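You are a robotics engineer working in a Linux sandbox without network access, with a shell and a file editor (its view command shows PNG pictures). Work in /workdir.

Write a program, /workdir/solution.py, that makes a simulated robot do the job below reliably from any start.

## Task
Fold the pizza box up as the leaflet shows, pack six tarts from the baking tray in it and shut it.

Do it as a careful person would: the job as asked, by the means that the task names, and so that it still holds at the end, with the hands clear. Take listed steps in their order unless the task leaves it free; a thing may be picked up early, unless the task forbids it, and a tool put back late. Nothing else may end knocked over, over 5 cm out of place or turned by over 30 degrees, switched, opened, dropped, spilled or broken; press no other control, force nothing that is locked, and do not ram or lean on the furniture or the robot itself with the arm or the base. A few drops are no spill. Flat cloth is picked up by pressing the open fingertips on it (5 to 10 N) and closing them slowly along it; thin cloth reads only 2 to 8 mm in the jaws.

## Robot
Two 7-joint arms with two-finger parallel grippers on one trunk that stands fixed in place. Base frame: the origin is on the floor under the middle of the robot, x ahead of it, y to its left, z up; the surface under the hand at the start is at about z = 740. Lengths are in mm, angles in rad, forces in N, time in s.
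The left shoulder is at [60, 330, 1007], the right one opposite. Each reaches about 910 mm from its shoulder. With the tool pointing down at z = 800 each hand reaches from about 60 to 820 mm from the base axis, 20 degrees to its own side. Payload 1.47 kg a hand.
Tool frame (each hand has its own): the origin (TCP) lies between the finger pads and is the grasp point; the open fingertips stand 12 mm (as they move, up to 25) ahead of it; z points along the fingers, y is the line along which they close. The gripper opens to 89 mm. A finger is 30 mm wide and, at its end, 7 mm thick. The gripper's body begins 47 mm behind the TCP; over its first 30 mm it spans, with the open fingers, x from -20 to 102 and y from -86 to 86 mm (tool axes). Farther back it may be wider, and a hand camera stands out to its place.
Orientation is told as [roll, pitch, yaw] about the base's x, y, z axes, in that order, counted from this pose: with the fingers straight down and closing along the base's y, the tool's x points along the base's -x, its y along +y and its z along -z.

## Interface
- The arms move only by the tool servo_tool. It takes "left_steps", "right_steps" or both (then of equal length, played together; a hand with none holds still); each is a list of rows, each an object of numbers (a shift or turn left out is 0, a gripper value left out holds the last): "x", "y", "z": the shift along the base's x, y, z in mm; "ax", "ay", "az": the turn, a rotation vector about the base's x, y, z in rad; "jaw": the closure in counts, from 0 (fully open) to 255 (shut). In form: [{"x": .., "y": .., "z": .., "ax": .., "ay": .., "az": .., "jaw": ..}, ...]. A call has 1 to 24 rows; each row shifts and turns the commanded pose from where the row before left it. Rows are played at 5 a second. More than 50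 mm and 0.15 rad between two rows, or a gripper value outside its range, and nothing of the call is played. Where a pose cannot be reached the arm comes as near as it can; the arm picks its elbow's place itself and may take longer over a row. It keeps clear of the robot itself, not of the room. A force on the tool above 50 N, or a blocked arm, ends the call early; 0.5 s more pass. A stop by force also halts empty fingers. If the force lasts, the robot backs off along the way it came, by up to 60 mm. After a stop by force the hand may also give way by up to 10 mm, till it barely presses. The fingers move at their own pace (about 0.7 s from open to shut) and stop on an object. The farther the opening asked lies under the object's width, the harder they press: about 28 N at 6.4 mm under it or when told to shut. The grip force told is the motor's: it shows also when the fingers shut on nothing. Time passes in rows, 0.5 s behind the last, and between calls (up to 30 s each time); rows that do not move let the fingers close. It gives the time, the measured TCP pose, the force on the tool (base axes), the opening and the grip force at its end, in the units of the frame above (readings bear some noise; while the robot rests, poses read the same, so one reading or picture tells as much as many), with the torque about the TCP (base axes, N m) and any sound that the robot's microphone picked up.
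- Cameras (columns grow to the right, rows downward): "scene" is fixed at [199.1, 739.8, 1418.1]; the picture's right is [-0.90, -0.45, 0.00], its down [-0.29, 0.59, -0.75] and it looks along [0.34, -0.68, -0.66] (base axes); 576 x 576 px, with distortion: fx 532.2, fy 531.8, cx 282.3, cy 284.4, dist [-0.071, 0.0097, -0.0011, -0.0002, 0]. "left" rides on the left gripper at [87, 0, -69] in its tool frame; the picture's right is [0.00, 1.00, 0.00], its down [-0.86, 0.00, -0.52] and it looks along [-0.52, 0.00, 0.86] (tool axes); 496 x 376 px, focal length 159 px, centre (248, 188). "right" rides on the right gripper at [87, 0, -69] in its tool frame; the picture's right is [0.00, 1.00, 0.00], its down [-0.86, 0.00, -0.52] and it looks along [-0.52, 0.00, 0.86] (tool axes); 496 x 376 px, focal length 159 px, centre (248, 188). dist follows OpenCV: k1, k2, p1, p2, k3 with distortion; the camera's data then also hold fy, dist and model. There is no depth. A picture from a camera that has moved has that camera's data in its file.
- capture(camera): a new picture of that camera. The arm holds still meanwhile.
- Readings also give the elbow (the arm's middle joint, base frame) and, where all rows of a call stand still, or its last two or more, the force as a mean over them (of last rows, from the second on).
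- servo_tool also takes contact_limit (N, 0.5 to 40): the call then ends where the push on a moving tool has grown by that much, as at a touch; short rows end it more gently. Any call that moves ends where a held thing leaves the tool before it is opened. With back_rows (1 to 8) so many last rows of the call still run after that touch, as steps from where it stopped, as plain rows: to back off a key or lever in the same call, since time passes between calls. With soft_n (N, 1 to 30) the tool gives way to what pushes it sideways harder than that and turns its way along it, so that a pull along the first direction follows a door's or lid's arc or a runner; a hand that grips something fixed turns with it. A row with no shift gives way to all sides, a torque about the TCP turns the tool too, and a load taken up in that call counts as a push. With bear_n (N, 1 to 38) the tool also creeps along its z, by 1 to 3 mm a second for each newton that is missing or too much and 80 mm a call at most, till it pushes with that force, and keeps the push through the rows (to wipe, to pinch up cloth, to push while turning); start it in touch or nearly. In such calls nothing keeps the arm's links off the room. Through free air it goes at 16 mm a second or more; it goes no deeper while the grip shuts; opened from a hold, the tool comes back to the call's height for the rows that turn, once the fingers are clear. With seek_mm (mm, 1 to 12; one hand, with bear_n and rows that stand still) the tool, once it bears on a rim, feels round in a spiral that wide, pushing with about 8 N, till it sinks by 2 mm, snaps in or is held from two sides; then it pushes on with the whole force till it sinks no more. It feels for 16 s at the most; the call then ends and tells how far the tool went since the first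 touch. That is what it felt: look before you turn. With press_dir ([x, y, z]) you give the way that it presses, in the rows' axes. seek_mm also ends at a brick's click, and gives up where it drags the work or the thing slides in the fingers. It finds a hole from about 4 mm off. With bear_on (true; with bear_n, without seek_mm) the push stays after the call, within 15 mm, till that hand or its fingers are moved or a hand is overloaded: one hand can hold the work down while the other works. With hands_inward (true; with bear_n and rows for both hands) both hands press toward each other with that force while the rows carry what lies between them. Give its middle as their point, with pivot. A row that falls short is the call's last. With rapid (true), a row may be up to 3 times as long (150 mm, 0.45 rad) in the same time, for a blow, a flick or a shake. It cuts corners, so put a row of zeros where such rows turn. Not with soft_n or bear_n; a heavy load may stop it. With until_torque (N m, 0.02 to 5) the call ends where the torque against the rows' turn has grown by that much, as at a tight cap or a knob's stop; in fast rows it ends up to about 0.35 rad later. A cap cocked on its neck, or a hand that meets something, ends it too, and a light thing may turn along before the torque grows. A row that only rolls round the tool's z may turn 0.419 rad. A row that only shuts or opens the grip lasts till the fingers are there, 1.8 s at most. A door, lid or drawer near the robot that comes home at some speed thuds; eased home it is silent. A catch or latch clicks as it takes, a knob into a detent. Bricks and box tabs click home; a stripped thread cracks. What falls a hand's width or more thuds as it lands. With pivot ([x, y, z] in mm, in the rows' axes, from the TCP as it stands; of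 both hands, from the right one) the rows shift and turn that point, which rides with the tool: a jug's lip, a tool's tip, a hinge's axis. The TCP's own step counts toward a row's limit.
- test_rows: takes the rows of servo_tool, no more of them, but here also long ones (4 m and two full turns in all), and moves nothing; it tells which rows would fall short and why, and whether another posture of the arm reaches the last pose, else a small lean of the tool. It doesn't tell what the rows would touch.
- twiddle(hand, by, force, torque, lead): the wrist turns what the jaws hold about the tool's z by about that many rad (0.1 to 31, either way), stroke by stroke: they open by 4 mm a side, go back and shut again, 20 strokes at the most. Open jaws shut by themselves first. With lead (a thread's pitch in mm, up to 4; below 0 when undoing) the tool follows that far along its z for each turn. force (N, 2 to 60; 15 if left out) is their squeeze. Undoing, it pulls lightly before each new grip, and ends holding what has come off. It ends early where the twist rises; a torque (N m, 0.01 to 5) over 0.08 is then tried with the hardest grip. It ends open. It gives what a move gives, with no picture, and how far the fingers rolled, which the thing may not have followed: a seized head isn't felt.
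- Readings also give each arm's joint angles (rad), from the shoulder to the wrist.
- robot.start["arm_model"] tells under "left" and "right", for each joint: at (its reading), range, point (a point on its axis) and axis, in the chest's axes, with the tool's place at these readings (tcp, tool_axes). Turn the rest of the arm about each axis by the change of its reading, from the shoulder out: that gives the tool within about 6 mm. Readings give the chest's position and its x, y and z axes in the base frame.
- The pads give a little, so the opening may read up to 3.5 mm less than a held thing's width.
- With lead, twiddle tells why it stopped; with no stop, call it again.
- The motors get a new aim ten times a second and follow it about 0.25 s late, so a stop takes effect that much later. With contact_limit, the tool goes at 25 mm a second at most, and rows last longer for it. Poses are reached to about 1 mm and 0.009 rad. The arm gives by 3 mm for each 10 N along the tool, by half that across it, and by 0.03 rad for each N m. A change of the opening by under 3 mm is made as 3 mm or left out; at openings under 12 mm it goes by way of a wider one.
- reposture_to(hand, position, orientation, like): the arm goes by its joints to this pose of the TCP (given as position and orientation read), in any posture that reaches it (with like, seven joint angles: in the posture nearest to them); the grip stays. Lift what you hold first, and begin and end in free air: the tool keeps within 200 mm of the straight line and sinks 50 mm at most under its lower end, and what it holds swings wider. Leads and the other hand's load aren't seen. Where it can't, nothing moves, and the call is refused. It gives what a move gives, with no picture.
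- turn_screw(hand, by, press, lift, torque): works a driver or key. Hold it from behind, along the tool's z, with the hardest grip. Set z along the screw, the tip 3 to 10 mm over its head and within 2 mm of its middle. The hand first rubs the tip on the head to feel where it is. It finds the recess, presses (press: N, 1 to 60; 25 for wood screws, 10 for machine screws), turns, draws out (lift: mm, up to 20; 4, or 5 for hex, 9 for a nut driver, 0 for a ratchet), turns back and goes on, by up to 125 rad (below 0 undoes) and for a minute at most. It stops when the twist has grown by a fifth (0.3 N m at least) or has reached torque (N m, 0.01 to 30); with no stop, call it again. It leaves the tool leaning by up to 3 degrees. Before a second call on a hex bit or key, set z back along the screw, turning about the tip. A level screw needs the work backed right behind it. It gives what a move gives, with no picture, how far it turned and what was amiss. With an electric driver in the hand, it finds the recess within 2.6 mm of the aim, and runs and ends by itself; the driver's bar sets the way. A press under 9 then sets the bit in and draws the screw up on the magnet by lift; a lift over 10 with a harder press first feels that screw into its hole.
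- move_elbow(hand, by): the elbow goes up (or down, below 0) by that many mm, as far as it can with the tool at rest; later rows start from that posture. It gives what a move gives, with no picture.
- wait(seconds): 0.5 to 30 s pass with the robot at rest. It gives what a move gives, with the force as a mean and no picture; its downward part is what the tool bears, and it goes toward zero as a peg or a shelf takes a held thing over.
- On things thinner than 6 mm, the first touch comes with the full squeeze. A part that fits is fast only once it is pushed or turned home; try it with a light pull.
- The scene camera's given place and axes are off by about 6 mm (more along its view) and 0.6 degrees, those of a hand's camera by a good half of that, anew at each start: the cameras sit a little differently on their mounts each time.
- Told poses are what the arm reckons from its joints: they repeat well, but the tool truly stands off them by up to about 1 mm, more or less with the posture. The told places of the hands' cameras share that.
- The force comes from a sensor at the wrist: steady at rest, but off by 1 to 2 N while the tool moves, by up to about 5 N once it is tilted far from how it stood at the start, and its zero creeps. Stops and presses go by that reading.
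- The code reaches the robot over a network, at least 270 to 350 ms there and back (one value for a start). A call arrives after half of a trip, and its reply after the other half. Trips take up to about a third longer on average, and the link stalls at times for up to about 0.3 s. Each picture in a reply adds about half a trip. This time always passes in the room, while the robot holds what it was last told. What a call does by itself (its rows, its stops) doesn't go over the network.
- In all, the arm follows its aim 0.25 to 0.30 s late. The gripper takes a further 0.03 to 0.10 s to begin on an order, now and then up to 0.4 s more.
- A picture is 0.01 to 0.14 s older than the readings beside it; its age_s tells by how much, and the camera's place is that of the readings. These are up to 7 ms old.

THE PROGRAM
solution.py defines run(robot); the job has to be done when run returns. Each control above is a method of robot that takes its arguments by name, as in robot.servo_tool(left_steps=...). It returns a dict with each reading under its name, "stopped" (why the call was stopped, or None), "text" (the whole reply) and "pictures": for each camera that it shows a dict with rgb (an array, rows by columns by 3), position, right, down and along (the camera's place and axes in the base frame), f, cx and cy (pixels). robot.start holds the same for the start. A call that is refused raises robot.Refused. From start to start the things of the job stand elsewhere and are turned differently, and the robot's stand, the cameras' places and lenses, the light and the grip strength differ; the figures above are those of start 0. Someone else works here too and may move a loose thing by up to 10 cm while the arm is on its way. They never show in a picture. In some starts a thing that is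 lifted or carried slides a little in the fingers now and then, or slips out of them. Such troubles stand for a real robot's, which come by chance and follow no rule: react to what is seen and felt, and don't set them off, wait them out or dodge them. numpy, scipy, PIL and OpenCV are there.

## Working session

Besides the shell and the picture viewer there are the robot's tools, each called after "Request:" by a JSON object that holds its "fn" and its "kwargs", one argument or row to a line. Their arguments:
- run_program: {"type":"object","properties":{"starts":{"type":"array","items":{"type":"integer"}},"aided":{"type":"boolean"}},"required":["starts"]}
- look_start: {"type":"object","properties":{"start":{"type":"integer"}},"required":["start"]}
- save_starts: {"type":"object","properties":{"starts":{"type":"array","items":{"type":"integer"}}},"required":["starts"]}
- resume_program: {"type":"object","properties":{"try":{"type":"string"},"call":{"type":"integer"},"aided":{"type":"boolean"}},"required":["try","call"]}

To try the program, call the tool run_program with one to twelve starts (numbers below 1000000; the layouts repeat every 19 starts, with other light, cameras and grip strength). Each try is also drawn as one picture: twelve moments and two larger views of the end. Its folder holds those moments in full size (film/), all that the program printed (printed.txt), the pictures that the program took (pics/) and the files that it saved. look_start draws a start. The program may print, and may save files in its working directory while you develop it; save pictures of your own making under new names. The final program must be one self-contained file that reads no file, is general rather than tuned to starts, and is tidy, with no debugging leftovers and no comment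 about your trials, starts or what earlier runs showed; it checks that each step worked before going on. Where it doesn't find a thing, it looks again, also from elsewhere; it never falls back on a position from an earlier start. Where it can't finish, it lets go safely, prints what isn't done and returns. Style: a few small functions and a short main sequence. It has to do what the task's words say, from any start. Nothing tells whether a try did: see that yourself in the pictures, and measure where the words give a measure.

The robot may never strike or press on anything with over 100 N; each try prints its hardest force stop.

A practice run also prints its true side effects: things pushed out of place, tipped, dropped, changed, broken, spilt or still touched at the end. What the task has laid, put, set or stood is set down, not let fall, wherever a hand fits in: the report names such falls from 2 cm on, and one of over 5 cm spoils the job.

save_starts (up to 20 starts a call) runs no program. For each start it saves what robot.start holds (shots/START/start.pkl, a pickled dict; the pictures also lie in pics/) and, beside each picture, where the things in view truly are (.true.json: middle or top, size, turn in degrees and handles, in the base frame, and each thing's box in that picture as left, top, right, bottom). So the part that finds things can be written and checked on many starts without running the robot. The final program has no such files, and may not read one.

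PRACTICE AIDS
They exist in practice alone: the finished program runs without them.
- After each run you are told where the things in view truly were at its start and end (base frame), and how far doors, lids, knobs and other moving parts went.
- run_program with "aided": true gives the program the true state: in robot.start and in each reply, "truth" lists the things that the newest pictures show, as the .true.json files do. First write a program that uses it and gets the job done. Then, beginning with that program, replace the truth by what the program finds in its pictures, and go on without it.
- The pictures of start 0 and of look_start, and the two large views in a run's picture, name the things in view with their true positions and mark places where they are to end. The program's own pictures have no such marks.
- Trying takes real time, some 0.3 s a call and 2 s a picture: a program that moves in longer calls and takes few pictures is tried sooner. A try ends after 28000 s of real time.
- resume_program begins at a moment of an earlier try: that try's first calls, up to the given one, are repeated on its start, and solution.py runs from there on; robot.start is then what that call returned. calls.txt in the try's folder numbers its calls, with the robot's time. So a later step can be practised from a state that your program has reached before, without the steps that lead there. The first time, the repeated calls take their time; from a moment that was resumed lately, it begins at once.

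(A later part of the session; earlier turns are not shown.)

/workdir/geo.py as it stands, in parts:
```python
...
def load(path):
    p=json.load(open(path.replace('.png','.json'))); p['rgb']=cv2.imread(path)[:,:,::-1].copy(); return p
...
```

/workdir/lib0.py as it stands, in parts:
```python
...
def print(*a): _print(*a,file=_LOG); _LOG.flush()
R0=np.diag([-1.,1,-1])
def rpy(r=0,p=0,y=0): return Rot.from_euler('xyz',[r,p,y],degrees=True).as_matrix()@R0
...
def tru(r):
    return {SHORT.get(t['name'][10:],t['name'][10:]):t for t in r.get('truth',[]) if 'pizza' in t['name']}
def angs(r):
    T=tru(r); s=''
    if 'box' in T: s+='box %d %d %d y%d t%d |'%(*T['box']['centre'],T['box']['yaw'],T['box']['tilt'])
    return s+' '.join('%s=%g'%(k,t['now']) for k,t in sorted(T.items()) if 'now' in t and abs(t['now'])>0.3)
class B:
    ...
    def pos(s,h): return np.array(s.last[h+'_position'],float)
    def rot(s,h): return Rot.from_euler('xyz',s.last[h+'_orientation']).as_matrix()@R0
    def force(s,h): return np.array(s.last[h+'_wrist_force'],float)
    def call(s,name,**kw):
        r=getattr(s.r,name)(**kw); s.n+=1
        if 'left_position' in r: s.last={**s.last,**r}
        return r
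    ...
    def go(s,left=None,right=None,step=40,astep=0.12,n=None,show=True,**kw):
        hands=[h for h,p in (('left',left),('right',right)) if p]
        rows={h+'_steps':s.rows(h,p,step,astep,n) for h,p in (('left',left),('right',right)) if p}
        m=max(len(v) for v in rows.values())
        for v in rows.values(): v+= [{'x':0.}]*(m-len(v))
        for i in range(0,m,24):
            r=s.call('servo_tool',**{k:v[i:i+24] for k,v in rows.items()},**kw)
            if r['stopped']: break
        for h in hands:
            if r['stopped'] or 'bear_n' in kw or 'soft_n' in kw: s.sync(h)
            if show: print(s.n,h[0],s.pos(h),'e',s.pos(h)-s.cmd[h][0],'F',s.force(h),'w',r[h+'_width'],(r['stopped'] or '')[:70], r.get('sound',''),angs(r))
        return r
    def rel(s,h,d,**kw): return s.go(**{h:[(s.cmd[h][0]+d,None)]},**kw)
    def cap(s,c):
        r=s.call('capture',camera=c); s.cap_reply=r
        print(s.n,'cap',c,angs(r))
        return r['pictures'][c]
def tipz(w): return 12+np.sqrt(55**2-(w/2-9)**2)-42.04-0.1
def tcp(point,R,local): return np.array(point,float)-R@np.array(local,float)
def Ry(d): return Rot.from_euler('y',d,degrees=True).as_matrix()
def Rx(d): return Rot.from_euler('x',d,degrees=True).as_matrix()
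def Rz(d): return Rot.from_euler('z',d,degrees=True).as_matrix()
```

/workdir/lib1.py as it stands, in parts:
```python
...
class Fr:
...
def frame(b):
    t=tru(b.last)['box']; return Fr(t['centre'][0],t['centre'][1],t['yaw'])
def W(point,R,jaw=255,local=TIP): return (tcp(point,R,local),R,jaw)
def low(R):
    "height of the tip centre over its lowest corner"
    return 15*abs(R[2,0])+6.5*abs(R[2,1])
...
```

View /workdir/runs/017_start0/film.png

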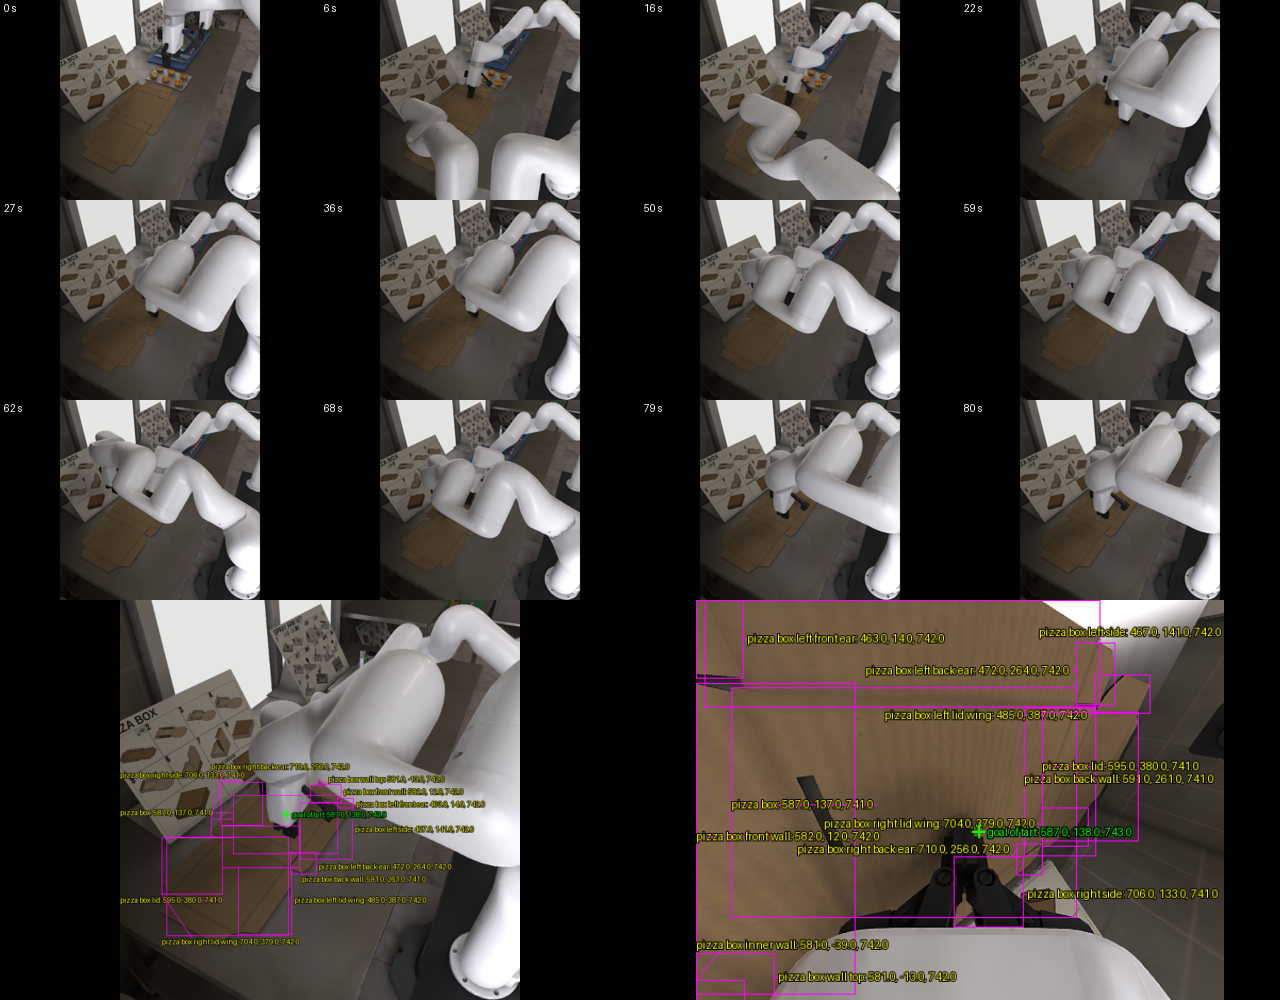

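```bash
cd /workdir; for r in 008 009 010 011 012 013; do echo == $r; head -8 runs/${r}_start0/log.txt | cut -c1-200; done; python3 -c "
import pickle
s=pickle.load(open('shots/0/start.pkl','rb'))
import pprint; pprint.pprint(s['arm_model']['left'],width=200,compact=True)
print(s.keys())"
```

```text
== 008
1 l [483.8 200.6 784.6] e [0.1 0.6 0.3] F [-0.1  0.3  0. ] w 88.7   box 593 133 741 y0 t0 |
2 l [489.6 200.3 755.7] e [-0.1  0.3  1.2] F [0.1 0.1 0.3] w 88.7   box 593 133 741 y0 t0 |
3 l [491.4 200.  755.4] e [-0.3  0.   0.9] F [0.4 0.1 0.2] w 88.7   box 593 133 741 y0 t0 |
4 l [493.4 200.7 754.9] e [-0.3  0.7  0.4] F [0.2 0.3 0. ] w 88.7   box 593 133 741 y0 t0 |
5 l [495.3 200.7 754.7] e [-0.4  0.7  0.2] F [-3.3  0.8  1.8] w 88.7   box 593 133 741 y0 t0 |
6 l [496.4 201.2 754.4] e [-1.3  1.2 -0.1] F [-4.3  0.8  1.2] w 88.7   box 594 134 741 y0 t0 |
7 l [497.3 201.5 754.7] e [-2.4  1.5  0.2] F [-6.6  2.3  2.5] w 88.7   box 595 134 741 y0 t0 |
8 l [497.8 201.8 755.1] e [-1.9  1.8 -1.5] F [-5.5  2.3 -0.5] w 88.7   box 595 134 741 y0 t0 |LS=0.5
== 009
1 l [498.3 201.6 754.6] e [0. 0. 0.] F [-7.   2.3  2.3] w 89.3   box 595 134 741 y0 t0 |
[-4.5 -3.3 27.6] [644.3  72.4 764.3]
2 l [499.8 202.9 755.2] e [0. 0. 0.] F [-7.6  3.  -0.6] w 88.7   box 597 134 741 y0 t0 |LS=0.9
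[-2.8 -3.  28.1] [645.2  72.7 764.2]
3 l [501.9 203.7 757.5] e [0. 0. 0.] F [-8.2  3.5 -1.1] w 89.3   box 598 134 741 y-1 t0 |LS=4
[-2.3 -3.5 29.4] [646.3  72.5 764.2]
4 l [503.8 204.  759.9] e [0. 0. 0.] F [-9.1  4.6 -1.7] w 89.3   box 599 134 741 y-1 t0 |LS=6.6
[-0.7 -2.  28.7] [647.1  72.3 764. ]
== 010
1 l [426.7 159.  783.1] e [-0.  -0.1 -0.1] F [0.2 0.  0.2] w 88.7   box 593 133 741 y0 t0 |
2 l [428.8 158.8 753.9] e [ 0.1 -0.3  0.7] F [0.1 0.1 0.2] w 88.7   box 593 133 741 y0 t0 |
3 l [436.6 159.4 753.1] e [-4.1  0.3 -0.1] F [-7.4  0.6  2.6] w 89.3   box 596 134 741 y0 t0 |
4 l [436.8 160.6 755.2] e [-3.9  0.5 -2.4] F [-4.7  0.5 -2.4] w 88.4   box 596 134 741 y0 t0 |LS=6.4
5 l [439.1 163.2 755.1] e [-2.5  2.1 -2.5] F [-4.5  2.7 -1.2] w 88.7   box 597 134 741 y0 t0 |LS=5.5
6 l [439.3 160.9 754.4] e [-1.2  1.5 -0.1] F [-3.2  2.6  1. ] w 88.7   box 597 135 741 y-1 t0 |LS=6.7
7 l [441.9 159.7 757.1] e [0.6 0.3 0.2] F [0.7 0.5 0.3] w 88.7   box 597 135 741 y-1 t0 |
8 l [444.5 159.4 760.6] e [ 0.8  0.  -0.3] F [ 0.2 -0.2 -0.1] w 88.7   box 597 135 741 y-1 t0 |
== 011
1 r [640.8  70.9 764.4] e [ -0.4  -0.2 -14.9] F [-0.4 -0.4  5.3] w 0.0   box 592 132 741 y0 t0 |
2 r [614.8  60.4 764.3] e [ 4.8  0.4 -7.7] F [4.6 1.2 9.8] w 0.0   box 574 126 741 y-2 t0 |
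3 r [612.5  58.9 764. ] e [0. 0. 0.] F [10.   5.9 30.1] w 0.0   box 573 125 741 y-2 t0 |
[ 9.5  5.7 30.2] box 573 125 741 y-2 t0 |
5 l [406.5 158.8 782.7] e [-0.2 -0.3 -0.5] F [0.2 0.3 0. ] w 88.7   box 572 125 741 y-2 t0 |
6 l [409.3 159.4 753.4] e [0.6 0.3 0.2] F [0.  0.6 1.2] w 88.7   box 572 125 741 y-2 t0 |
7 l [413.4 158.4 752.8] e [-7.3 -0.7 -0.4] F [-12.6   0.2   4.4] w 89.3   box 572 125 741 y-2 t0 |
[ 9.   5.2 30.4]
== 012
1 l [400.1 200.2 900.4] e [0.1 0.2 0.4] F [0.  0.  0.1] w 0.0   box 590 131 741 y0 t0 |
1 r [ 559.5 -100.1  950.4] e [-0.5 -0.1  0.4] F [-0.2 -0.5  0.7] w 0.0   box 590 131 741 y0 t0 |
2 r [590.8 106.9 782.1] e [ 0.8 -0.6  0.5] F [ 0.  -0.3  0.6] w 0.0   box 590 131 741 y0 t0 |
3 r [590.2 107.  764.7] e [ 0.2 -0.5  0.1] F [0.  0.  1.2] w 0.0   box 590 131 741 y0 t0 |
4 r [589.2 106.1 764.3] e [0. 0. 0.] F [ 8.3  6.  28.4] w 0.0   box 590 131 741 y0 t0 |
[ 6.9  4.4 31.8] box 590 131 741 y0 t0 |
6 l [426.1 124.9 793.7] e [-0.5 -0.1 -0.2] F [-0.1  0.  -0.1] w 0.0   box 590 131 741 y0 t0 |
7 l [428.3 125.1 764.4] e [-0.3  0.1  1.5] F [0.9 0.1 1.8] w 0.0   box 590 131 741 y0 t0 |
== 013
1 l [429.1 125.3 785. ] e [0.1 0.3 0.9] F [-0.1  0.  -0.1] w 0.0   box 590 131 741 y0 t0 |
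2 l [429.2 125.2 764.4] e [0.2 0.2 0.8] F [ 0.2 -0.1  0.4] w 0.0   box 590 131 741 y0 t0 |
3 l [433.9 125.2 764.5] e [-7.1  0.2 -0.6] F [-13.6   1.6   5.8] w 0.0   box 590 130 741 y0 t0 |
4 l [443.6 125.3 782.6] e [0.4 0.3 0.4] F [0.3 0.  0. ] w 0.0   box 590 130 741 y0 t0 |
5 l [445.2 125.1 788. ] e [0.3 0.1 1.4] F [0.  0.2 0.1] w 0.0   box 590 130 741 y0 t0 |
6 l [414.6 125.  787.4] e [-0.3  0.   0.8] F [0.2 0.  0.2] w 0.0   box 590 130 741 y0 t0 |
7 cap left box 590 130 741 y0 t0 |
8 cap scene box 590 130 741 y0 t0 |
{'at': [0.71454, -0.14905, -0.21014, 1.9628, -0.03246, 1.3254, -2.62585],
 'axis': [[0.0, 0.0, -1.0], [0.6553, 0.7554, 0.0], [0.1121, -0.0973, -0.9889], [0.485, 0.874, -0.031], [-0.8444, 0.4772, 0.2437], [0.4921, 0.8705, 0.0006], [0.0004, -0.0009, 1.0]],
 'point': [[60.0, 330.0, 0.0], [60.0, 330.0, 0.0], [27.1, 358.5, 289.8], [72.7, 333.5, 297.4], [379.5, 162.9, 289.0], [379.5, 162.9, 289.0], [445.6, 125.6, 192.0]],
 'range': [[-3.05433, 3.05433], [-2.02458, 2.05949], [-3.05433, 3.05433], [-0.05236, 3.15905], [-3.05433, 3.05433], [-1.65806, 3.10669], [-3.05433, 3.05433]],
 'slides': [False, False, False, False, False, False, False],
 'tcp': [445.6, 125.8, 42.2],
 'tool_axes': [[-1.0, -0.0011, 0.0004], [-0.0011, 1.0, 0.0009], [-0.0004, 0.0009, -1.0]]}
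dict_keys(['stopped', 'text', 't', 'left_position', 'left_orientation', 'left_wrist_force', 'left_wrist_torque', 'left_width', 'left_gripper_force', 'left_joint angles', 'left_elbow', 'right_position', 'right_orientation', 'right_wrist_force', 'right_wrist_torque', 'right_width', 'right_gripper_force', 'right_joint angles', 'right_elbow', 'chest position', 'chest axes', 'pictures', 'arm_model'])
```

```bash
cd /workdir; cat > exp/e8.py <<'EOF'
def run(robot):
    b=B(robot)
    b.rel('left',[-100,150,0],show=False)
    for tilt in (0,15,30,45):
      for name,xy in (('table',[420,-20]),('card',[560,80])):
        R=rpy(tilt,0,0)
        b.go(right=[W([*xy,790],R),W([*xy,744+low(R)],R)],show=False)
        out=[]
        for d in (2,6,12,20):
            r=b.go(right=[W([*xy,740+(2.7 if name=='card' else 0)-d+low(R)],R)],n=3,show=False)
            tip=b.pos('right')+b.rot('right')@TIP
            out.append('%.1f %s'%(tip[2]-low(R),b.force('right')))
        print(tilt,name,out,angs(r))
        b.go(right=[W([*xy,790],R)],n=4,show=False)
    print(r['text'])
EOF
cat lib0.py lib1.py exp/e8.py > solution.py
```

```text
(no output)
```

Request:
{"fn": "run_program", "kwargs": {
  "starts": [0],
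  "aided": true
}}

```text
start 0: the program ran to its end; ended at 81 s after 49 calls; force stops 3, the hardest at 55 N; side effects: none; picture: runs/018_start0/film.png
truly, at the start (base frame, mm): pizza box middle [590.0, 131.0, 741.0], turned 0.0 degrees; tart middle [659.0, -205.0, 754.0], turned 14.0 degrees; pizza box inside top [590.0, 132.0, 743.0], turned 0.0 degrees; tart middle [661.0, -122.0, 754.0], turned -43.0 degrees; tart middle [493.0, -118.0, 754.0], turned 89.0 degrees; tart middle [577.0, -120.0, 754.0], turned -157.0 degrees; tart middle [491.0, -201.0, 754.0], turned 146.0 degrees; tart middle [575.0, -203.0, 754.0], turned -100.0 degrees; pizza box left side middle [471.0, 130.0, 741.0], turned to 0.0 degrees (shut 90.0, open 0.0); baking tray middle [576.0, -162.0, 744.0], turned 89.0 degrees; pizza box left front ear middle [472.0, 3.0, 741.0], turned to -0.0 degrees (shut 90.0, open 0.0); pizza box left back ear middle [471.0, 254.0, 741.0], turned to 0.0 degrees (shut 90.0, open 0.0); rinse arm middle [655.0, -360.0, 762.0], turned 0.0 degrees; wash nozzle middle [545.0, -515.0, 764.0], turned -90.0 degrees; wash arm middle [655.0, -435.0, 764.0], turned 0.0 degrees; pizza box front wall middle [591.0, 6.0, 741.0], turned to -0.0 degrees (shut 90.0, open 0.0)
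truly, at the end (base frame, mm): pizza box middle [595.0, 135.0, 742.0], turned 0.0 degrees; tart middle [659.0, -205.0, 754.0], turned 14.0 degrees; pizza box inside top [595.0, 137.0, 743.0], turned 0.0 degrees; tart middle [661.0, -122.0, 754.0], turned -43.0 degrees; tart middle [493.0, -118.0, 754.0], turned 89.0 degrees; tart middle [577.0, -120.0, 754.0], turned -157.0 degrees; tart middle [491.0, -201.0, 754.0], turned 146.0 degrees; tart middle [575.0, -203.0, 754.0], turned -100.0 degrees; pizza box front wall middle [596.0, 11.0, 742.0], turned to 0.0 degrees (shut 90.0, open 0.0); pizza box wall top middle [596.0, -15.0, 742.0], turned to -0.0 degrees (shut 90.0, open 0.0); pizza box left front ear middle [477.0, 7.0, 742.0], turned to 0.0 degrees (shut 90.0, open 0.0); pizza box left side middle [476.0, 134.0, 742.0], turned to 0.2 degrees (shut 90.0, open 0.0); pizza box inner wall middle [597.0, -41.0, 742.0], turned to -0.0 degrees (shut 90.0, open 0.0); pizza box right front ear middle [715.0, 9.0, 742.0], turned to 0.0 degrees (shut 90.0, open 0.0); pizza box right side middle [715.0, 136.0, 742.0], turned to 0.0 degrees (shut 90.0, open 0.0); pizza box back wall middle [595.0, 259.0, 742.0], turned to -0.0 degrees (shut 90.0, open 0.0)
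truly, parts that move: pizza box left side turns from 90 (shut) to 0 (open) degrees: 0 at the start, 0 to 0.2 on the way, 0.2 at the end; pizza box left front ear turns from 90 (shut) to 0 (open) degrees: -0 at the start, -0 to -0 on the way, 0 at the end; pizza box left back ear turns from 90 (shut) to 0 (open) degrees: 0 at the start, 0 to 0 on the way, 0 at the end; pizza box front wall turns from 90 (shut) to 0 (open) degrees: -0 at the start, -0 to -0 on the way, 0 at the end; pizza box left lid wing turns from 90 (shut) to 0 (open) degrees: 0 at the start, 0 to 0 on the way, 0 at the end; pizza box wall top turns from 90 (shut) to 0 (open) degrees: 0 at the start, 0 to 0 on the way, -0 at the end; pizza box inner wall turns from 90 (shut) to 0 (open) degrees: 0 at the start, 0 to 0 on the way, -0 at the end; pizza box right front ear turns from 90 (shut) to 0 (open) degrees: -0 at the start, -0 to -0 on the way, 0 at the end
```

```bash
cd /workdir; ./lg
```

```text
/workdir/runs/018_start0
0 table ['740.1 [-1.5 -1.   4. ]', '740.0 [-5.6 -4.3 14.7]', '740.0 [-10.5  -7.9  27.8]', '740.1 [-0.3 -0.2  0.7]'] box 590 131 741 y0 t0 |
0 card ['743.1 [-1.5 -1.2  4.6]', '743.0 [-2.7 -2.1  9.3]', '742.7 [-5.5 -4.3 17.9]', '742.5 [-9.5 -7.7 29.5]'] box 593 133 741 y0 t0 |
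15 table ['739.5 [-1.4 -1.7  4.9]', '739.5 [-5.3 -4.1 14.3]', '739.4 [-10.   -7.8  27.7]', '739.3 [-16.6 -12.8  44.7]'] box 592 132 741 y0 t0 |
15 card ['742.2 [-1.1 -0.7  3.4]', '741.8 [-2.8 -2.4  8.8]', '741.5 [-5.2 -4.3 15.9]', '741.3 [-8.8 -6.7 27. ]'] box 594 134 741 y0 t0 |
30 table ['739.6 [-1.8 -1.2  5.9]', '739.6 [-4.1 -4.5 16.3]', '739.5 [-8.5 -8.7 32.4]', '739.5 [-0.6 -0.4  1.8]'] box 593 133 741 y0 t0 |
30 card ['742.0 [-1.3 -1.8  3.7]', '741.3 [-1.9 -2.5  9.2]', '740.8 [-5.2 -5.5 17.7]', '740.5 [-9.  -8.6 30.7]'] box 595 135 741 y0 t0 |
45 table ['739.3 [-1.8 -2.1  8.7]', '739.3 [-3.2 -4.  15.9]', '739.3 [-6.3 -8.1 32.6]', '739.8 [-0.2 -0.1  0.9]'] box 594 134 741 y0 t0 |
45 card ['742.5 [-0.9 -1.1  3.9]', '742.4 [-3.1 -3.5 10.2]', '742.3 [-5.1 -4.9 19.4]', '742.1 [-9.  -9.  31.9]'] box 596 135 741 y0 t0 |
t: 79.1
left_position: [345.0, 275.2, 1049.7]
left_orientation: [0.002, 0.0, 0.002]
left_wrist_force: [0.2, 0.4, 0.2]
left_wrist_torque: [-0.06, 0.03, 0.0]
left_width: 88.7
left_gripper_force: 0.0
left_joint angles: [0.588, -0.684, -0.286, 2.37, -0.182, 1.438, -2.752]
left_elbow: [-52.8, 423.1, 1265.9]
right_position: [560.6, 63.9, 763.6]
right_orientation: [0.794, -0.009, 0.002]
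right_wrist_force: [-9.0, -9.0, 31.9]
right_wrist_torque: [-0.06, 0.21, 0.1]
right_width: 0.0
right_gripper_force: 18.8
right_joint angles: [-0.375, 1.171, 1.0, 1.866, -0.391, 0.264, -2.663]
right_elbow: [337.0, -392.2, 1094.9]
right joints allow a turn about the tool's z of: [6.283, -0.873]
chest position: [-0.7, -0.2, 1006.9]
chest axes: [[1.0, 0.0, 0.0008], [0.0, 1.0, 0.0003], [-0.0008, -0.0003, 1.0]]
stops so far: 3, the hardest at 55 N
```

```bash
cd /workdir; python3 - <<'EOF'
s=open('lib0.py').read()
s=s.replace("(r['stopped'] or '')[:70]","(r['stopped'] or '')[:250]")
s=s.replace("'w',r[h+'_width'],","'w',r[h+'_width'],'q',' '.join('%.1f'%q for q in r[h+'_joint angles']),")
open('lib0.py','w').write(s)
EOF
cat > exp/e9.py <<'EOF'
def run(robot):
    b=B(robot)
    F=frame(b); G=Fr(450,175,0); depth=8
    pts={'right':(0,-70),'left':(0,170)}; Rs={'right':rpy(45,0,0),'left':rpy(-45,0,0)}
    def at(F,h): return {k:[W(F(*pts[k],h+low(Rs[k])),Rs[k])] for k in pts}
    b.go(**at(F,40)); b.go(**at(F,2.7-depth),n=5)
    for t,n in ((0.05,2),(0.1,2),(0.2,3),(0.3,3),(0.5,4),(0.7,3),(1,4)):
        o=F.o+(G.o-F.o)*t
        r=b.go(**at(Fr(o[0],o[1],0),2.7-depth),n=n)
        if r['stopped']: break
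    b.cap('scene')
    b.go(**at(G,100),step=15)
EOF
cat lib0.py lib1.py exp/e9.py > solution.py
```

```text
(no output)
```

Request:
{"fn": "run_program", "kwargs": {
  "starts": [0],
  "aided": true
}}

```text
start 0: the program ran to its end; ended at 19 s after 11 calls; force stops 0; side effects: none; picture: runs/019_start0/film.png
truly, at the start (base frame, mm): pizza box middle [590.0, 131.0, 741.0], turned 0.0 degrees; tart middle [659.0, -205.0, 754.0], turned 14.0 degrees; pizza box inside top [590.0, 132.0, 743.0], turned 0.0 degrees; tart middle [661.0, -122.0, 754.0], turned -43.0 degrees; tart middle [493.0, -118.0, 754.0], turned 89.0 degrees; tart middle [577.0, -120.0, 754.0], turned -157.0 degrees; tart middle [491.0, -201.0, 754.0], turned 146.0 degrees; tart middle [575.0, -203.0, 754.0], turned -100.0 degrees; pizza box left side middle [471.0, 130.0, 741.0], turned to 0.0 degrees (shut 90.0, open 0.0); baking tray middle [576.0, -162.0, 744.0], turned 89.0 degrees; pizza box left front ear middle [472.0, 3.0, 741.0], turned to -0.0 degrees (shut 90.0, open 0.0); pizza box left back ear middle [471.0, 254.0, 741.0], turned to 0.0 degrees (shut 90.0, open 0.0); rinse arm middle [655.0, -360.0, 762.0], turned 0.0 degrees; wash nozzle middle [545.0, -515.0, 764.0], turned -90.0 degrees; wash arm middle [655.0, -435.0, 764.0], turned 0.0 degrees; pizza box front wall middle [591.0, 6.0, 741.0], turned to -0.0 degrees (shut 90.0, open 0.0)
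truly, at the end (base frame, mm): pizza box middle [477.0, 170.0, 742.0], turned 2.0 degrees; tart middle [659.0, -205.0, 754.0], turned 14.0 degrees; pizza box inside top [477.0, 172.0, 743.0], turned 2.0 degrees; tart middle [661.0, -122.0, 754.0], turned -43.0 degrees; tart middle [493.0, -118.0, 754.0], turned 89.0 degrees; tart middle [577.0, -120.0, 754.0], turned -157.0 degrees; tart middle [491.0, -201.0, 754.0], turned 146.0 degrees; tart middle [575.0, -203.0, 754.0], turned -100.0 degrees; pizza box front wall middle [483.0, 46.0, 742.0], turned to 0.1 degrees (shut 90.0, open 0.0); pizza box lid middle [468.0, 413.0, 741.0], turned to 0.0 degrees (shut 90.0, open 0.0); pizza box back wall middle [472.0, 294.0, 742.0], turned to -0.0 degrees (shut 90.0, open 0.0); pizza box wall top middle [484.0, 20.0, 742.0], turned to -0.0 degrees (shut 90.0, open 0.0); pizza box left front ear middle [364.0, 38.0, 742.0], turned to 0.0 degrees (shut 90.0, open 0.0); pizza box inner wall middle [485.0, -5.0, 742.0], turned to -0.0 degrees (shut 90.0, open 0.0); pizza box left lid wing middle [358.0, 412.0, 742.0], turned to 1.3 degrees (shut 90.0, open 0.0); pizza box left side middle [358.0, 165.0, 742.0], turned to 0.2 degrees (shut 90.0, open 0.0)
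truly, parts that move: pizza box left side turns from 90 (shut) to 0 (open) degrees: 0 at the start, 0 to 0.2 on the way, 0.2 at the end; pizza box left front ear turns from 90 (shut) to 0 (open) degrees: -0 at the start, -0 to -0 on the way, 0 at the end; pizza box left back ear turns from 90 (shut) to 0 (open) degrees: 0 at the start, 0 to 0 on the way, 0 at the end; pizza box front wall turns from 90 (shut) to 0 (open) degrees: -0 at the start, -0 to 0.1 on the way, 0.1 at the end; pizza box lid turns from 90 (shut) to 0 (open) degrees: 0 at the start, 0 to 0 on the way, 0 at the end; pizza box wall top turns from 90 (shut) to 0 (open) degrees: 0 at the start, 0 to 0 on the way, -0 at the end; pizza box back wall turns from 90 (shut) to 0 (open) degrees: -0 at the start, -0 to -0 on the way, -0 at the end; pizza box inner wall turns from 90 (shut) to 0 (open) degrees: 0 at the start, 0 to 0 on the way, -0 at the end
```

```bash
cd /workdir; ./lg
```

```text
/workdir/runs/019_start0
1 l [590.1 317.9 801.4] e [ 0.1 -0.2 -0.3] F [0.1 0.1 0.1] w 0.0 q 1.9 -1.3 -1.9 1.9 -0.5 1.0 -3.0   box 590 131 741 y0 t0 |
1 r [589.5  43.1 801.1] e [-0.5 -0.8 -0.6] F [-0.1 -0.4  0.2] w 0.0 q 2.7 -1.2 -2.1 1.8 -0.4 0.4 -2.6   box 590 131 741 y0 t0 |
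2 l [590.6 318.4 763.8] e [0.6 0.3 7.4] F [-4.7  0.8 12.9] w 0.0 q 1.9 -1.5 -1.8 1.8 -0.7 1.0 -3.0   box 590 131 741 y0 t0 |
2 r [589.3  44.5 764.4] e [-0.7  0.6  8. ] F [-3.2 -1.9 12.2] w 0.0 q 2.7 -1.3 -2.1 1.8 -0.5 0.4 -2.6   box 590 131 741 y0 t0 |
3 l [587.3 319.7 763.5] e [ 4.3 -0.6  7.1] F [ 4.7 -3.1 11.1] w 0.0 q 1.8 -1.5 -1.8 1.8 -0.8 1.0 -2.9   box 589 132 741 y0 t0 |
3 r [587.3  45.3 764.4] e [ 4.3 -0.8  8. ] F [ 3.3 -1.2 10.8] w 0.0 q 2.7 -1.2 -2.1 1.8 -0.5 0.4 -2.6   box 589 132 741 y0 t0 |
4 l [580.5 322.4 763.7] e [ 4.5 -0.1  7.3] F [ 4.9 -1.4 11.2] w 0.0 q 1.8 -1.5 -1.8 1.9 -0.8 1.0 -2.9   box 583 134 741 y1 t0 |
4 r [580.6  46.7 764.4] e [ 4.6 -1.6  8. ] F [ 2.8 -2.5 11. ] w 0.0 q 2.7 -1.2 -2.1 1.8 -0.5 0.3 -2.6   box 583 134 741 y1 t0 |
5 l [566.4 327.7 763.6] e [4.4 0.8 7.2] F [ 4.6 -0.6 12.2] w 0.0 q 1.7 -1.5 -1.8 1.9 -0.8 1.0 -2.9   box 572 138 741 y1 t0 |LW=0.6
5 r [567.5  50.7 764.2] e [ 5.5 -2.   7.8] F [ 3.6 -2.6 10.9] w 0.0 q 2.7 -1.2 -2.1 1.9 -0.5 0.3 -2.6   box 572 138 741 y1 t0 |LW=0.6
6 l [553.1 332.5 763.6] e [5.1 1.2 7.2] F [ 5.  -0.9 12.5] w 0.0 q 1.7 -1.5 -1.8 2.0 -0.8 1.0 -3.0   box 561 142 741 y1 t0 |LW=0.8 RW=0.4
6 r [553.5  55.5 764.2] e [ 5.5 -1.6  7.8] F [ 3.6 -3.8 11.5] w 0.0 q 2.7 -1.2 -2.1 1.9 -0.5 0.3 -2.6   box 561 142 741 y1 t0 |LW=0.8 RW=0.4
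7 l [524.5 341.9 763.7] e [4.5 1.8 7.3] F [ 4.8  0.1 12.9] w 0.0 q 1.6 -1.5 -1.8 2.1 -0.8 1.0 -3.0   box 538 150 741 y2 t0 |LW=1 RW=0.6
7 r [526.   63.9 764.5] e [ 6.  -2.   8.1] F [ 4.8 -3.2 11.2] w 0.0 q 2.7 -1.1 -2.1 2.0 -0.6 0.2 -2.5   box 538 150 741 y2 t0 |LW=1 RW=0.6
8 l [496.9 350.  763.3] e [4.9 1.1 6.9] F [ 5.9 -0.4 13.6] w 0.0 q 1.5 -1.5 -1.8 2.1 -0.8 1.0 -3.0   box 515 158 741 y2 t0 |LW=1.1
8 r [497.8  72.6 764.3] e [ 5.8 -2.1  7.9] F [ 3.7 -4.2 12.6] w 0.0 q 2.7 -1.1 -2.2 2.1 -0.6 0.1 -2.4   box 515 158 741 y2 t0 |LW=1.1
9 l [454.3 364.2 763.8] e [4.3 2.1 7.4] F [ 5.2  0.1 13. ] w 0.0 q 1.4 -1.5 -1.8 2.3 -0.9 1.1 -3.0   box 480 170 741 y3 t0 |LW=1.3
9 r [455.1  86.9 764.4] e [ 5.1 -1.   8. ] F [ 4.3 -3.  12.5] w 0.0 q 2.8 -1.0 -2.2 2.2 -0.6 -0.0 -2.4   box 480 170 741 y3 t0 |LW=1.3
10 cap scene box 480 170 741 y3 t0 |LW=1.3
11 l [450.3 362.2 862.5] e [0.3 0.1 0.8] F [0.  0.3 0.3] w 0.0 q 1.3 -1.4 -1.6 2.3 -0.7 1.2 -2.9   box 477 170 742 y2 t0 |LW=1.3
11 r [449.3  87.4 861.8] e [-0.7 -0.5  0.1] F [ 0.  -0.2  0.8] w 0.0 q 2.6 -0.9 -1.9 2.2 -0.5 0.2 -2.3   box 477 170 742 y2 t0 |LW=1.3
```

```bash
cd /workdir; cat > lib1.py <<'EOF'
TZ=tipz(0); TIP=np.array([0,0,TZ]); SH={'left':np.array([60,330.]),'right':np.array([60,-330.])}
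def O(yaw,rx=0,ry=0): return Ry(ry)@Rx(rx)@Rz(yaw)@R0
class Fr:
    def __init__(s,x,y,yaw): s.o=np.array([x,y,740.]); s.yaw=yaw; s.R=Rz(yaw)
    def __call__(s,u,v,h): return s.o+s.R@np.array([u,v,h],float)
    def ori(s,yaw,rx=0,ry=0): return s.R@O(yaw,rx,ry)
def frame(b):
    t=tru(b.last)['box']; return Fr(t['centre'][0],t['centre'][1],t['yaw'])
SHUT=248
def W(point,R,jaw=SHUT,local=TIP): return (tcp(point,R,local),R,jaw)
def low(R):
    "height of the tip centre over its lowest corner"
    return 15*abs(R[2,0])+7*abs(R[2,1])
LEAN={'right':(270,45),'left':(90,-45)}
def unwind(b):
    b.go(left=[(None,O(90),SHUT),(None,O(150))],right=[(None,O(90),SHUT),(None,O(200))],astep=0.14)
def drag(b,F,G,depth=8,gain=1.2):
    pts={'right':(0,-70),'left':(0,170)}; Rs={h:O(*LEAN[h]) for h in pts}
    def at(F,h): return {k:[W(F(*pts[k],h+low(Rs[k])),Rs[k])] for k in pts}
    b.go(**at(F,40)); b.go(**at(F,2.7-depth),n=5)
    n=max(4,int(np.linalg.norm(G.o-F.o)/10),int(abs(G.yaw-F.yaw)/2))
    path={k:[] for k in pts}
    for t in np.arange(1,n+1)/n*gain:
        o=F.o+(G.o-F.o)*t; H=Fr(o[0],o[1],F.yaw+(G.yaw-F.yaw)*t); a=at(H,2.7-depth)
        for k in pts: path[k]+=a[k]
    b.go(**path,n=1)
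    b.go(**at(H,100),step=15)
def hold(b,h,F,u,v,n=35,R=None,z=2.7):
    R=F.ori(*LEAN[h]) if R is None else R
    p=F(u,v,low(R)+z); out=p[:2]-SH[h]; out/=np.linalg.norm(out)
    b.go(**{h:[W(F(u,v,90),R),W(p+[0,0,4],R)]},step=25,show=False); f0=b.force(h)
    d=np.r_[-0.35*out,-1]*n*0.33
    for k in range(3):
        b.go(**{h:[W(p+d,R)]},n=3); f=b.force(h)-f0
        d=d*min(1.8,n/max(f[2],1))+np.r_[0.4*f[:2],0]
def unhold(b,h,up=110):
    p=b.pos(h); b.go(**{h:[(p+[0,0,3],None),(p+[0,0,up],None)]},n=3)
def side(b,h,g,F,s,v=50,ov=12,dwell=8,fin=(27,23),pre=10):
    R=F.ori(180); L=45.5; g0=b.cmd[g][0]; g1=g0+F.R@[s*pre,0,0]
    def Q(d,z): return W(F(s*(96.5+d+15),v,z),R)
    b.go(**{h:[Q(L+6,90),Q(L+6,15)]},show=False); b.go(**{h:[Q(L+5,-0.5)]},n=3,show=False)
    b.go(**{h:[Q(L-ov,0.5)],g:[(g1,None)]},n=4)
    path=[Q(L*np.cos(t)-ov,3+L*np.sin(t)) for t in np.radians([0,3,6,9,12,15,18,21,24,28])]
    b.go(**{h:path},n=1)
    path=[Q(24,25),Q(16,25),Q(8,25),Q(0,25),Q(-10,25),Q(-20,25),Q(-fin[0],fin[1])]
    b.go(**{h:path,g:[(g1+(g0-g1)*min(1,k/4),None) for k in range(1,8)]},n=1)
    r=b.call('wait',seconds=dwell); print('dwell',angs(r),b.force(h))
    b.go(**{h:[Q(-10,30),Q(20,40),Q(25,90)]},step=15)
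def ear(b,h,F,su,sv,end=170,r=30,z=6,dwell=0):
    R=F.ori(180)
    def Q(phi,z):
        c,s=np.cos(np.radians(phi)),np.sin(np.radians(phi)); k=7.5*abs(s)+15*abs(c)+1.35
        a,bb=r*c+k*s, r*s-k*c
        return W(F(su*(96.5-bb),sv*(98.5+a),z),R)
    st=lambda z: W(F(su*(96.5+40),sv*(98.5+r),z),R)
    b.go(**{h:[st(80),st(z)]},show=False)
    b.go(**{h:[Q(p,z) for p in np.linspace(0,end,13)]},step=15)
    if dwell: b.call('wait',seconds=dwell)
    b.go(**{h:[Q(p,z) for p in (140,110,80,65)]+[Q(65,80)]},step=20)
EOF
cat > exp/e7.py <<'EOF'
def run(robot):
    b=B(robot); unwind(b)
    F=frame(b); drag(b,F,Fr(450,175,0)); b.cap('left'); b.go(left=[([450,330,900],O(180))]); F=frame(b)
    hold(b,'right',F,0,-45)
    side(b,'left','right',F,-1); side(b,'left','right',F,1)
    b.cap('scene'); b.cap('right')
    ear(b,'left',F,1,1); ear(b,'left',F,-1,1)
    b.cap('scene'); b.cap('right')
EOF
cat lib0.py lib1.py exp/e7.py > solution.py
```

```text
(no output)
```

Request:
{"fn": "run_program", "kwargs": {
  "starts": [0],
  "aided": true
}}

```text
start 0: the program ran to its end; ended at 87 s after 36 calls; force stops 0; side effects: none; picture: runs/020_start0/film.png
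truly, at the start (base frame, mm): pizza box middle [590.0, 131.0, 741.0], turned 0.0 degrees; tart middle [659.0, -205.0, 754.0], turned 14.0 degrees; pizza box inside top [590.0, 132.0, 743.0], turned 0.0 degrees; tart middle [661.0, -122.0, 754.0], turned -43.0 degrees; tart middle [493.0, -118.0, 754.0], turned 89.0 degrees; tart middle [577.0, -120.0, 754.0], turned -157.0 degrees; tart middle [491.0, -201.0, 754.0], turned 146.0 degrees; tart middle [575.0, -203.0, 754.0], turned -100.0 degrees; pizza box left side middle [471.0, 130.0, 741.0], turned to 0.0 degrees (shut 90.0, open 0.0); baking tray middle [576.0, -162.0, 744.0], turned 89.0 degrees; pizza box left front ear middle [472.0, 3.0, 741.0], turned to -0.0 degrees (shut 90.0, open 0.0); pizza box left back ear middle [471.0, 254.0, 741.0], turned to 0.0 degrees (shut 90.0, open 0.0); rinse arm middle [655.0, -360.0, 762.0], turned 0.0 degrees; wash nozzle middle [545.0, -515.0, 764.0], turned -90.0 degrees; wash arm middle [655.0, -435.0, 764.0], turned 0.0 degrees; pizza box front wall middle [591.0, 6.0, 741.0], turned to -0.0 degrees (shut 90.0, open 0.0)
truly, at the end (base frame, mm): pizza box middle [590.0, 131.0, 741.0], turned 0.0 degrees; tart middle [659.0, -205.0, 754.0], turned 14.0 degrees; pizza box inside top [590.0, 132.0, 743.0], turned 0.0 degrees; tart middle [661.0, -122.0, 754.0], turned -43.0 degrees; tart middle [493.0, -118.0, 754.0], turned 89.0 degrees; tart middle [577.0, -120.0, 754.0], turned -157.0 degrees; tart middle [491.0, -201.0, 754.0], turned 146.0 degrees; tart middle [575.0, -203.0, 754.0], turned -100.0 degrees; baking tray middle [576.0, -162.0, 744.0], turned 89.0 degrees; rinse arm middle [655.0, -360.0, 762.0], turned 0.0 degrees; wash nozzle middle [545.0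, -515.0, 764.0], turned -90.0 degrees; wash arm middle [655.0, -435.0, 764.0], turned 0.0 degrees; pizza box left front ear middle [472.0, 3.0, 741.0], turned to -0.0 degrees (shut 90.0, open 0.0); pizza box inner wall middle [591.0, -45.0, 741.0], turned to 0.0 degrees (shut 90.0, open 0.0); wash nozzle middle [545.0, -565.0, 764.0], turned -90.0 degrees; pizza box wall top middle [591.0, -20.0, 741.0], turned to 0.0 degrees (shut 90.0, open 0.0)
truly, parts that move: pizza box left side turns from 90 (shut) to 0 (open) degrees: 0 at the start, 0 to 0 on the way, 0 at the end; pizza box left front ear turns from 90 (shut) to 0 (open) degrees: -0 at the start, -0 to -0 on the way, -0 at the end; pizza box left back ear turns from 90 (shut) to 0 (open) degrees: 0 at the start, 0 to 0 on the way, 0 at the end; pizza box front wall turns from 90 (shut) to 0 (open) degrees: -0 at the start, -0 to -0 on the way, -0 at the end; pizza box back wall turns from 90 (shut) to 0 (open) degrees: -0 at the start, -0 to -0 on the way, -0 at the end; pizza box left lid wing turns from 90 (shut) to 0 (open) degrees: 0 at the start, 0 to 0 on the way, 0 at the end; pizza box lid turns from 90 (shut) to 0 (open) degrees: 0 at the start, 0 to 0 on the way, 0 at the end; pizza box inner wall turns from 90 (shut) to 0 (open) degrees: 0 at the start, 0 to 0 on the way, 0 at the end
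```

```bash
cd /workdir; ./lg; ./mont - 3 1.2
```

```text
/workdir/runs/020_start0
2 l [ 445.8  125.6 1049. ] e [ 0.3 -0.1 -0.2] F [0.1 0.  0. ] w 2.9 q 0.6 -0.1 -0.1 2.0 -0.0 1.3 -1.3   box 590 131 741 y0 t0 |
2 r [ 427.5 -295.5 1000.1] e [-0.3 -0.5  0.2] F [-0.1  0.  -0.1] w 1.3 q 2.5 -2.0 -0.5 2.1 -1.4 2.7 -3.1   box 590 131 741 y0 t0 |
3 l [ 459.2  143.2 1027.2] e [-130.8 -174.9  219.5] F [-0.3  0.2  0. ] w 2.9 q 1.8 -0.6 -1.1 2.0 -0.5 1.3 -1.1   box 590 131 741 y0 t0 |
3 r [ 427.6 -295.6 1000.1] e [-162.4 -339.5  192.4] F [-0.5 -0.3 -0.1] w 1.3 q 2.5 -2.0 -0.5 2.1 -1.4 2.7 -3.1   box 590 131 741 y0 t0 |
4 l [ 459.1  143.4 1009.3] e [-130.9 -174.7  246.9] F [0.1 0.1 0. ] w 2.9 q 1.8 -0.6 -1.2 2.1 -0.5 1.3 -1.1   box 590 131 741 y0 t0 |
4 r [ 426.2 -294.7  992. ] e [-163.8 -338.6  229.6] F [ 0.1  0.1 -0.1] w 1.3 q 2.5 -2.0 -0.5 2.1 -1.4 2.7 -3.1   box 590 131 741 y0 t0 |
5 l [ 290.7  196.3 1009. ] e [-131.3 -174.6  246.6] F [-0.2  0.2 -0.2] w 2.9 q 1.4 -1.1 -0.6 2.6 -0.5 1.5 -0.8   box 590 131 741 y0 t0 |
5 r [ 258.  -241.6  992.1] e [-164.  -338.3  229.7] F [-0.2  0.   0.1] w 1.3 q 2.4 -1.9 -0.6 2.5 -0.8 2.4 -2.5   box 590 131 741 y0 t0 |
6 l [ 290.5  196.4 1114.5] e [-131.5 -174.5  246.8] F [ 0.2  0.  -0.1] w 2.9 q 1.5 -1.0 -0.5 2.2 -0.4 1.7 -0.9   box 590 131 741 y0 t0 |
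6 r [ 257.9 -241.3 1097.4] e [-164.1 -338.   229.7] F [ 0.2 -0.1  0. ] w 1.3 q 2.4 -1.6 -0.4 2.2 -0.7 2.4 -2.5   box 590 131 741 y0 t0 |
7 cap left box 590 131 741 y0 t0 |
8 l [ 318.8  155.8 1147.5] e [-131.2 -174.2  247.5] F [-0.1  0.2 -0.2] w 2.9 q 1.2 0.0 -0.8 1.5 0.3 2.3 0.1   box 590 131 741 y0 t0 |
10 r [ 422.5 -272.   987.9] e [-164.3 -338.4  229.1] F [-0.1  0.   0. ] w 1.3 q 2.4 -1.9 -0.6 2.2 -1.3 2.5 -3.1   box 590 131 741 y0 t0 |
11 r [ 420.  -273.8  979.3] e [-164.3 -338.3  229.7] F [-0.1  0.   0.1] w 1.3 q 2.4 -2.0 -0.7 2.2 -1.3 2.5 -3.1   box 590 131 741 y0 t0 |
12 r [ 416.  -276.9  963.4] e [-163.8 -338.   230.5] F [-0.2 -0.2  0. ] w 1.3 q 2.4 -2.0 -0.7 2.2 -1.4 2.6 -3.1   box 590 131 741 y0 t0 |
15 l [ 313.9    7.3 1011.8] e [-131.1 -173.7  247.2] F [-0.3  0.4  0.1] w 2.9 q 1.3 0.3 -0.7 1.7 0.5 1.9 0.1   box 590 131 741 y0 t0 |
15 r [ 406.5 -277.4  962.9] e [-163.3 -338.5  230. ] F [ 0.1 -0.1  0.2] w 1.3 q 2.3 -2.0 -0.7 2.3 -1.3 2.5 -3.1   box 590 131 741 y0 t0 |
16 l [ 319.3    7.1 1035.2] e [-131.  -173.9  246.7] F [-0.3  0.3  0.1] w 2.9 q 1.3 0.3 -0.7 1.6 0.5 2.0 0.2   box 590 131 741 y0 t0 |
17 l [ 373.7    7.1 1034. ] e [-131.8 -173.9  246.9] F [-0.3  0.5  0.1] w 2.9 q 1.1 0.5 -0.7 1.3 0.6 2.1 0.1   box 590 131 741 y0 t0 |
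17 r [ 415.7 -276.9  962.7] e [-164.1 -338.   229.8] F [-0.1 -0.2  0.1] w 1.3 q 2.4 -2.0 -0.7 2.2 -1.4 2.6 -3.1   box 590 131 741 y0 t0 |
dwell box 590 131 741 y0 t0 | [-0.1  0.3  0.2]
19 l [ 322.5    7.5 1101. ] e [-131.  -173.5  246.9] F [-0.2  0.6  0.4] w 2.9 q 1.2 0.3 -0.7 1.4 0.6 2.2 0.2   box 590 131 741 y0 t0 |
22 l [ 414.8    7.6 1086.3] e [-320.2 -173.4  321.7] F [0.1 0.2 0. ] w 2.9 q 0.9 0.7 -0.7 0.8 0.8 2.4 0.1   box 590 131 741 y0 t0 |
22 r [ 419.4 -276.5  964.1] e [-170.4 -337.6  231.2] F [-0.1 -0.2 -0.1] w 1.3 q 2.4 -2.0 -0.6 2.2 -1.4 2.6 -3.1   box 590 131 741 y0 t0 |
23 l [ 409.7    7.9 1110. ] e [-320.  -173.1  321.5] F [ 0.   0.7 -0.2] w 2.9 q 0.8 0.7 -0.7 0.7 0.8 2.5 0.2   box 590 131 741 y0 t0 |
24 l [ 354.     7.9 1108.3] e [-320.5 -173.1  321.2] F [0.  0.6 0. ] w 2.9 q 1.1 0.5 -0.8 1.2 0.6 2.3 0.2   box 590 131 741 y0 t0 |
24 r [ 410.2 -275.8  964. ] e [-169.6 -336.9  231.1] F [ 0.1 -0.2 -0.1] w 1.3 q 2.3 -2.0 -0.7 2.3 -1.3 2.5 -3.1   box 590 131 741 y0 t0 |
dwell box 590 131 741 y0 t0 | [0.1 0.5 0.2]
26 l [ 402.4    8.1 1141.1] e [-324.1 -172.9  287. ] F [0.2 0.7 0.4] w 2.9 q 0.6 0.9 -0.6 0.3 1.0 2.6 0.4   box 590 131 741 y0 t0 |
27 cap scene box 590 131 741 y0 t0 |
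28 cap right box 590 131 741 y0 t0 |
30 l [ 339.5   29.5 1057. ] e [-324.6 -173.5  286.9] F [-0.5  0.6  0.2] w 2.9 q 1.2 0.3 -0.8 1.5 0.5 2.1 0.1   box 590 131 741 y0 t0 |
31 l [ 340.2   81.8 1131.2] e [-325.2 -173.5  287.1] F [-0.3  0.5  0.2] w 2.9 q 1.2 0.3 -0.8 1.4 0.5 2.3 0.1   box 590 131 741 y0 t0 |
33 l [ 191.3   29.3 1057.4] e [-324.6 -173.7  287.3] F [0.1 0.3 0.2] w 2.9 q 1.4 -0.2 -0.6 2.0 0.4 1.8 0.5   box 590 131 741 y0 t0 |
34 l [ 189.8   81.4 1131.5] e [-324.8 -173.9  287.4] F [0.  0.6 0. ] w 2.9 q 1.4 -0.3 -0.6 1.9 0.4 2.0 0.6   box 590 131 741 y0 t0 |
35 cap scene box 590 131 741 y0 t0 |
36 cap right box 590 131 741 y0 t0 |
```

```bash
cd /workdir; python3 - <<'EOF'
s=open('lib1.py').read()
s=s.replace("b.go(left=[(None,O(90),SHUT),(None,O(150))],right=[(None,O(90),SHUT),(None,O(200))],astep=0.14)","b.go(left=[(None,O(120),SHUT)],right=[(None,O(-90),SHUT)],astep=0.14)")
open('lib1.py','w').write(s)
s=open('lib0.py').read()
s=s.replace("        for h in hands:\n            if r['stopped']","        for h in hands:\n            if not r['stopped'] and np.linalg.norm(s.pos(h)-s.cmd[h][0])>35 and 'bear_n' not in kw and 'soft_n' not in kw: print(r['text']); raise RuntimeError('short')\n            if r['stopped']")
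open('lib0.py','w').write(s)
EOF
cat lib0.py lib1.py exp/e7.py > solution.py
```

```text
(no output)
```

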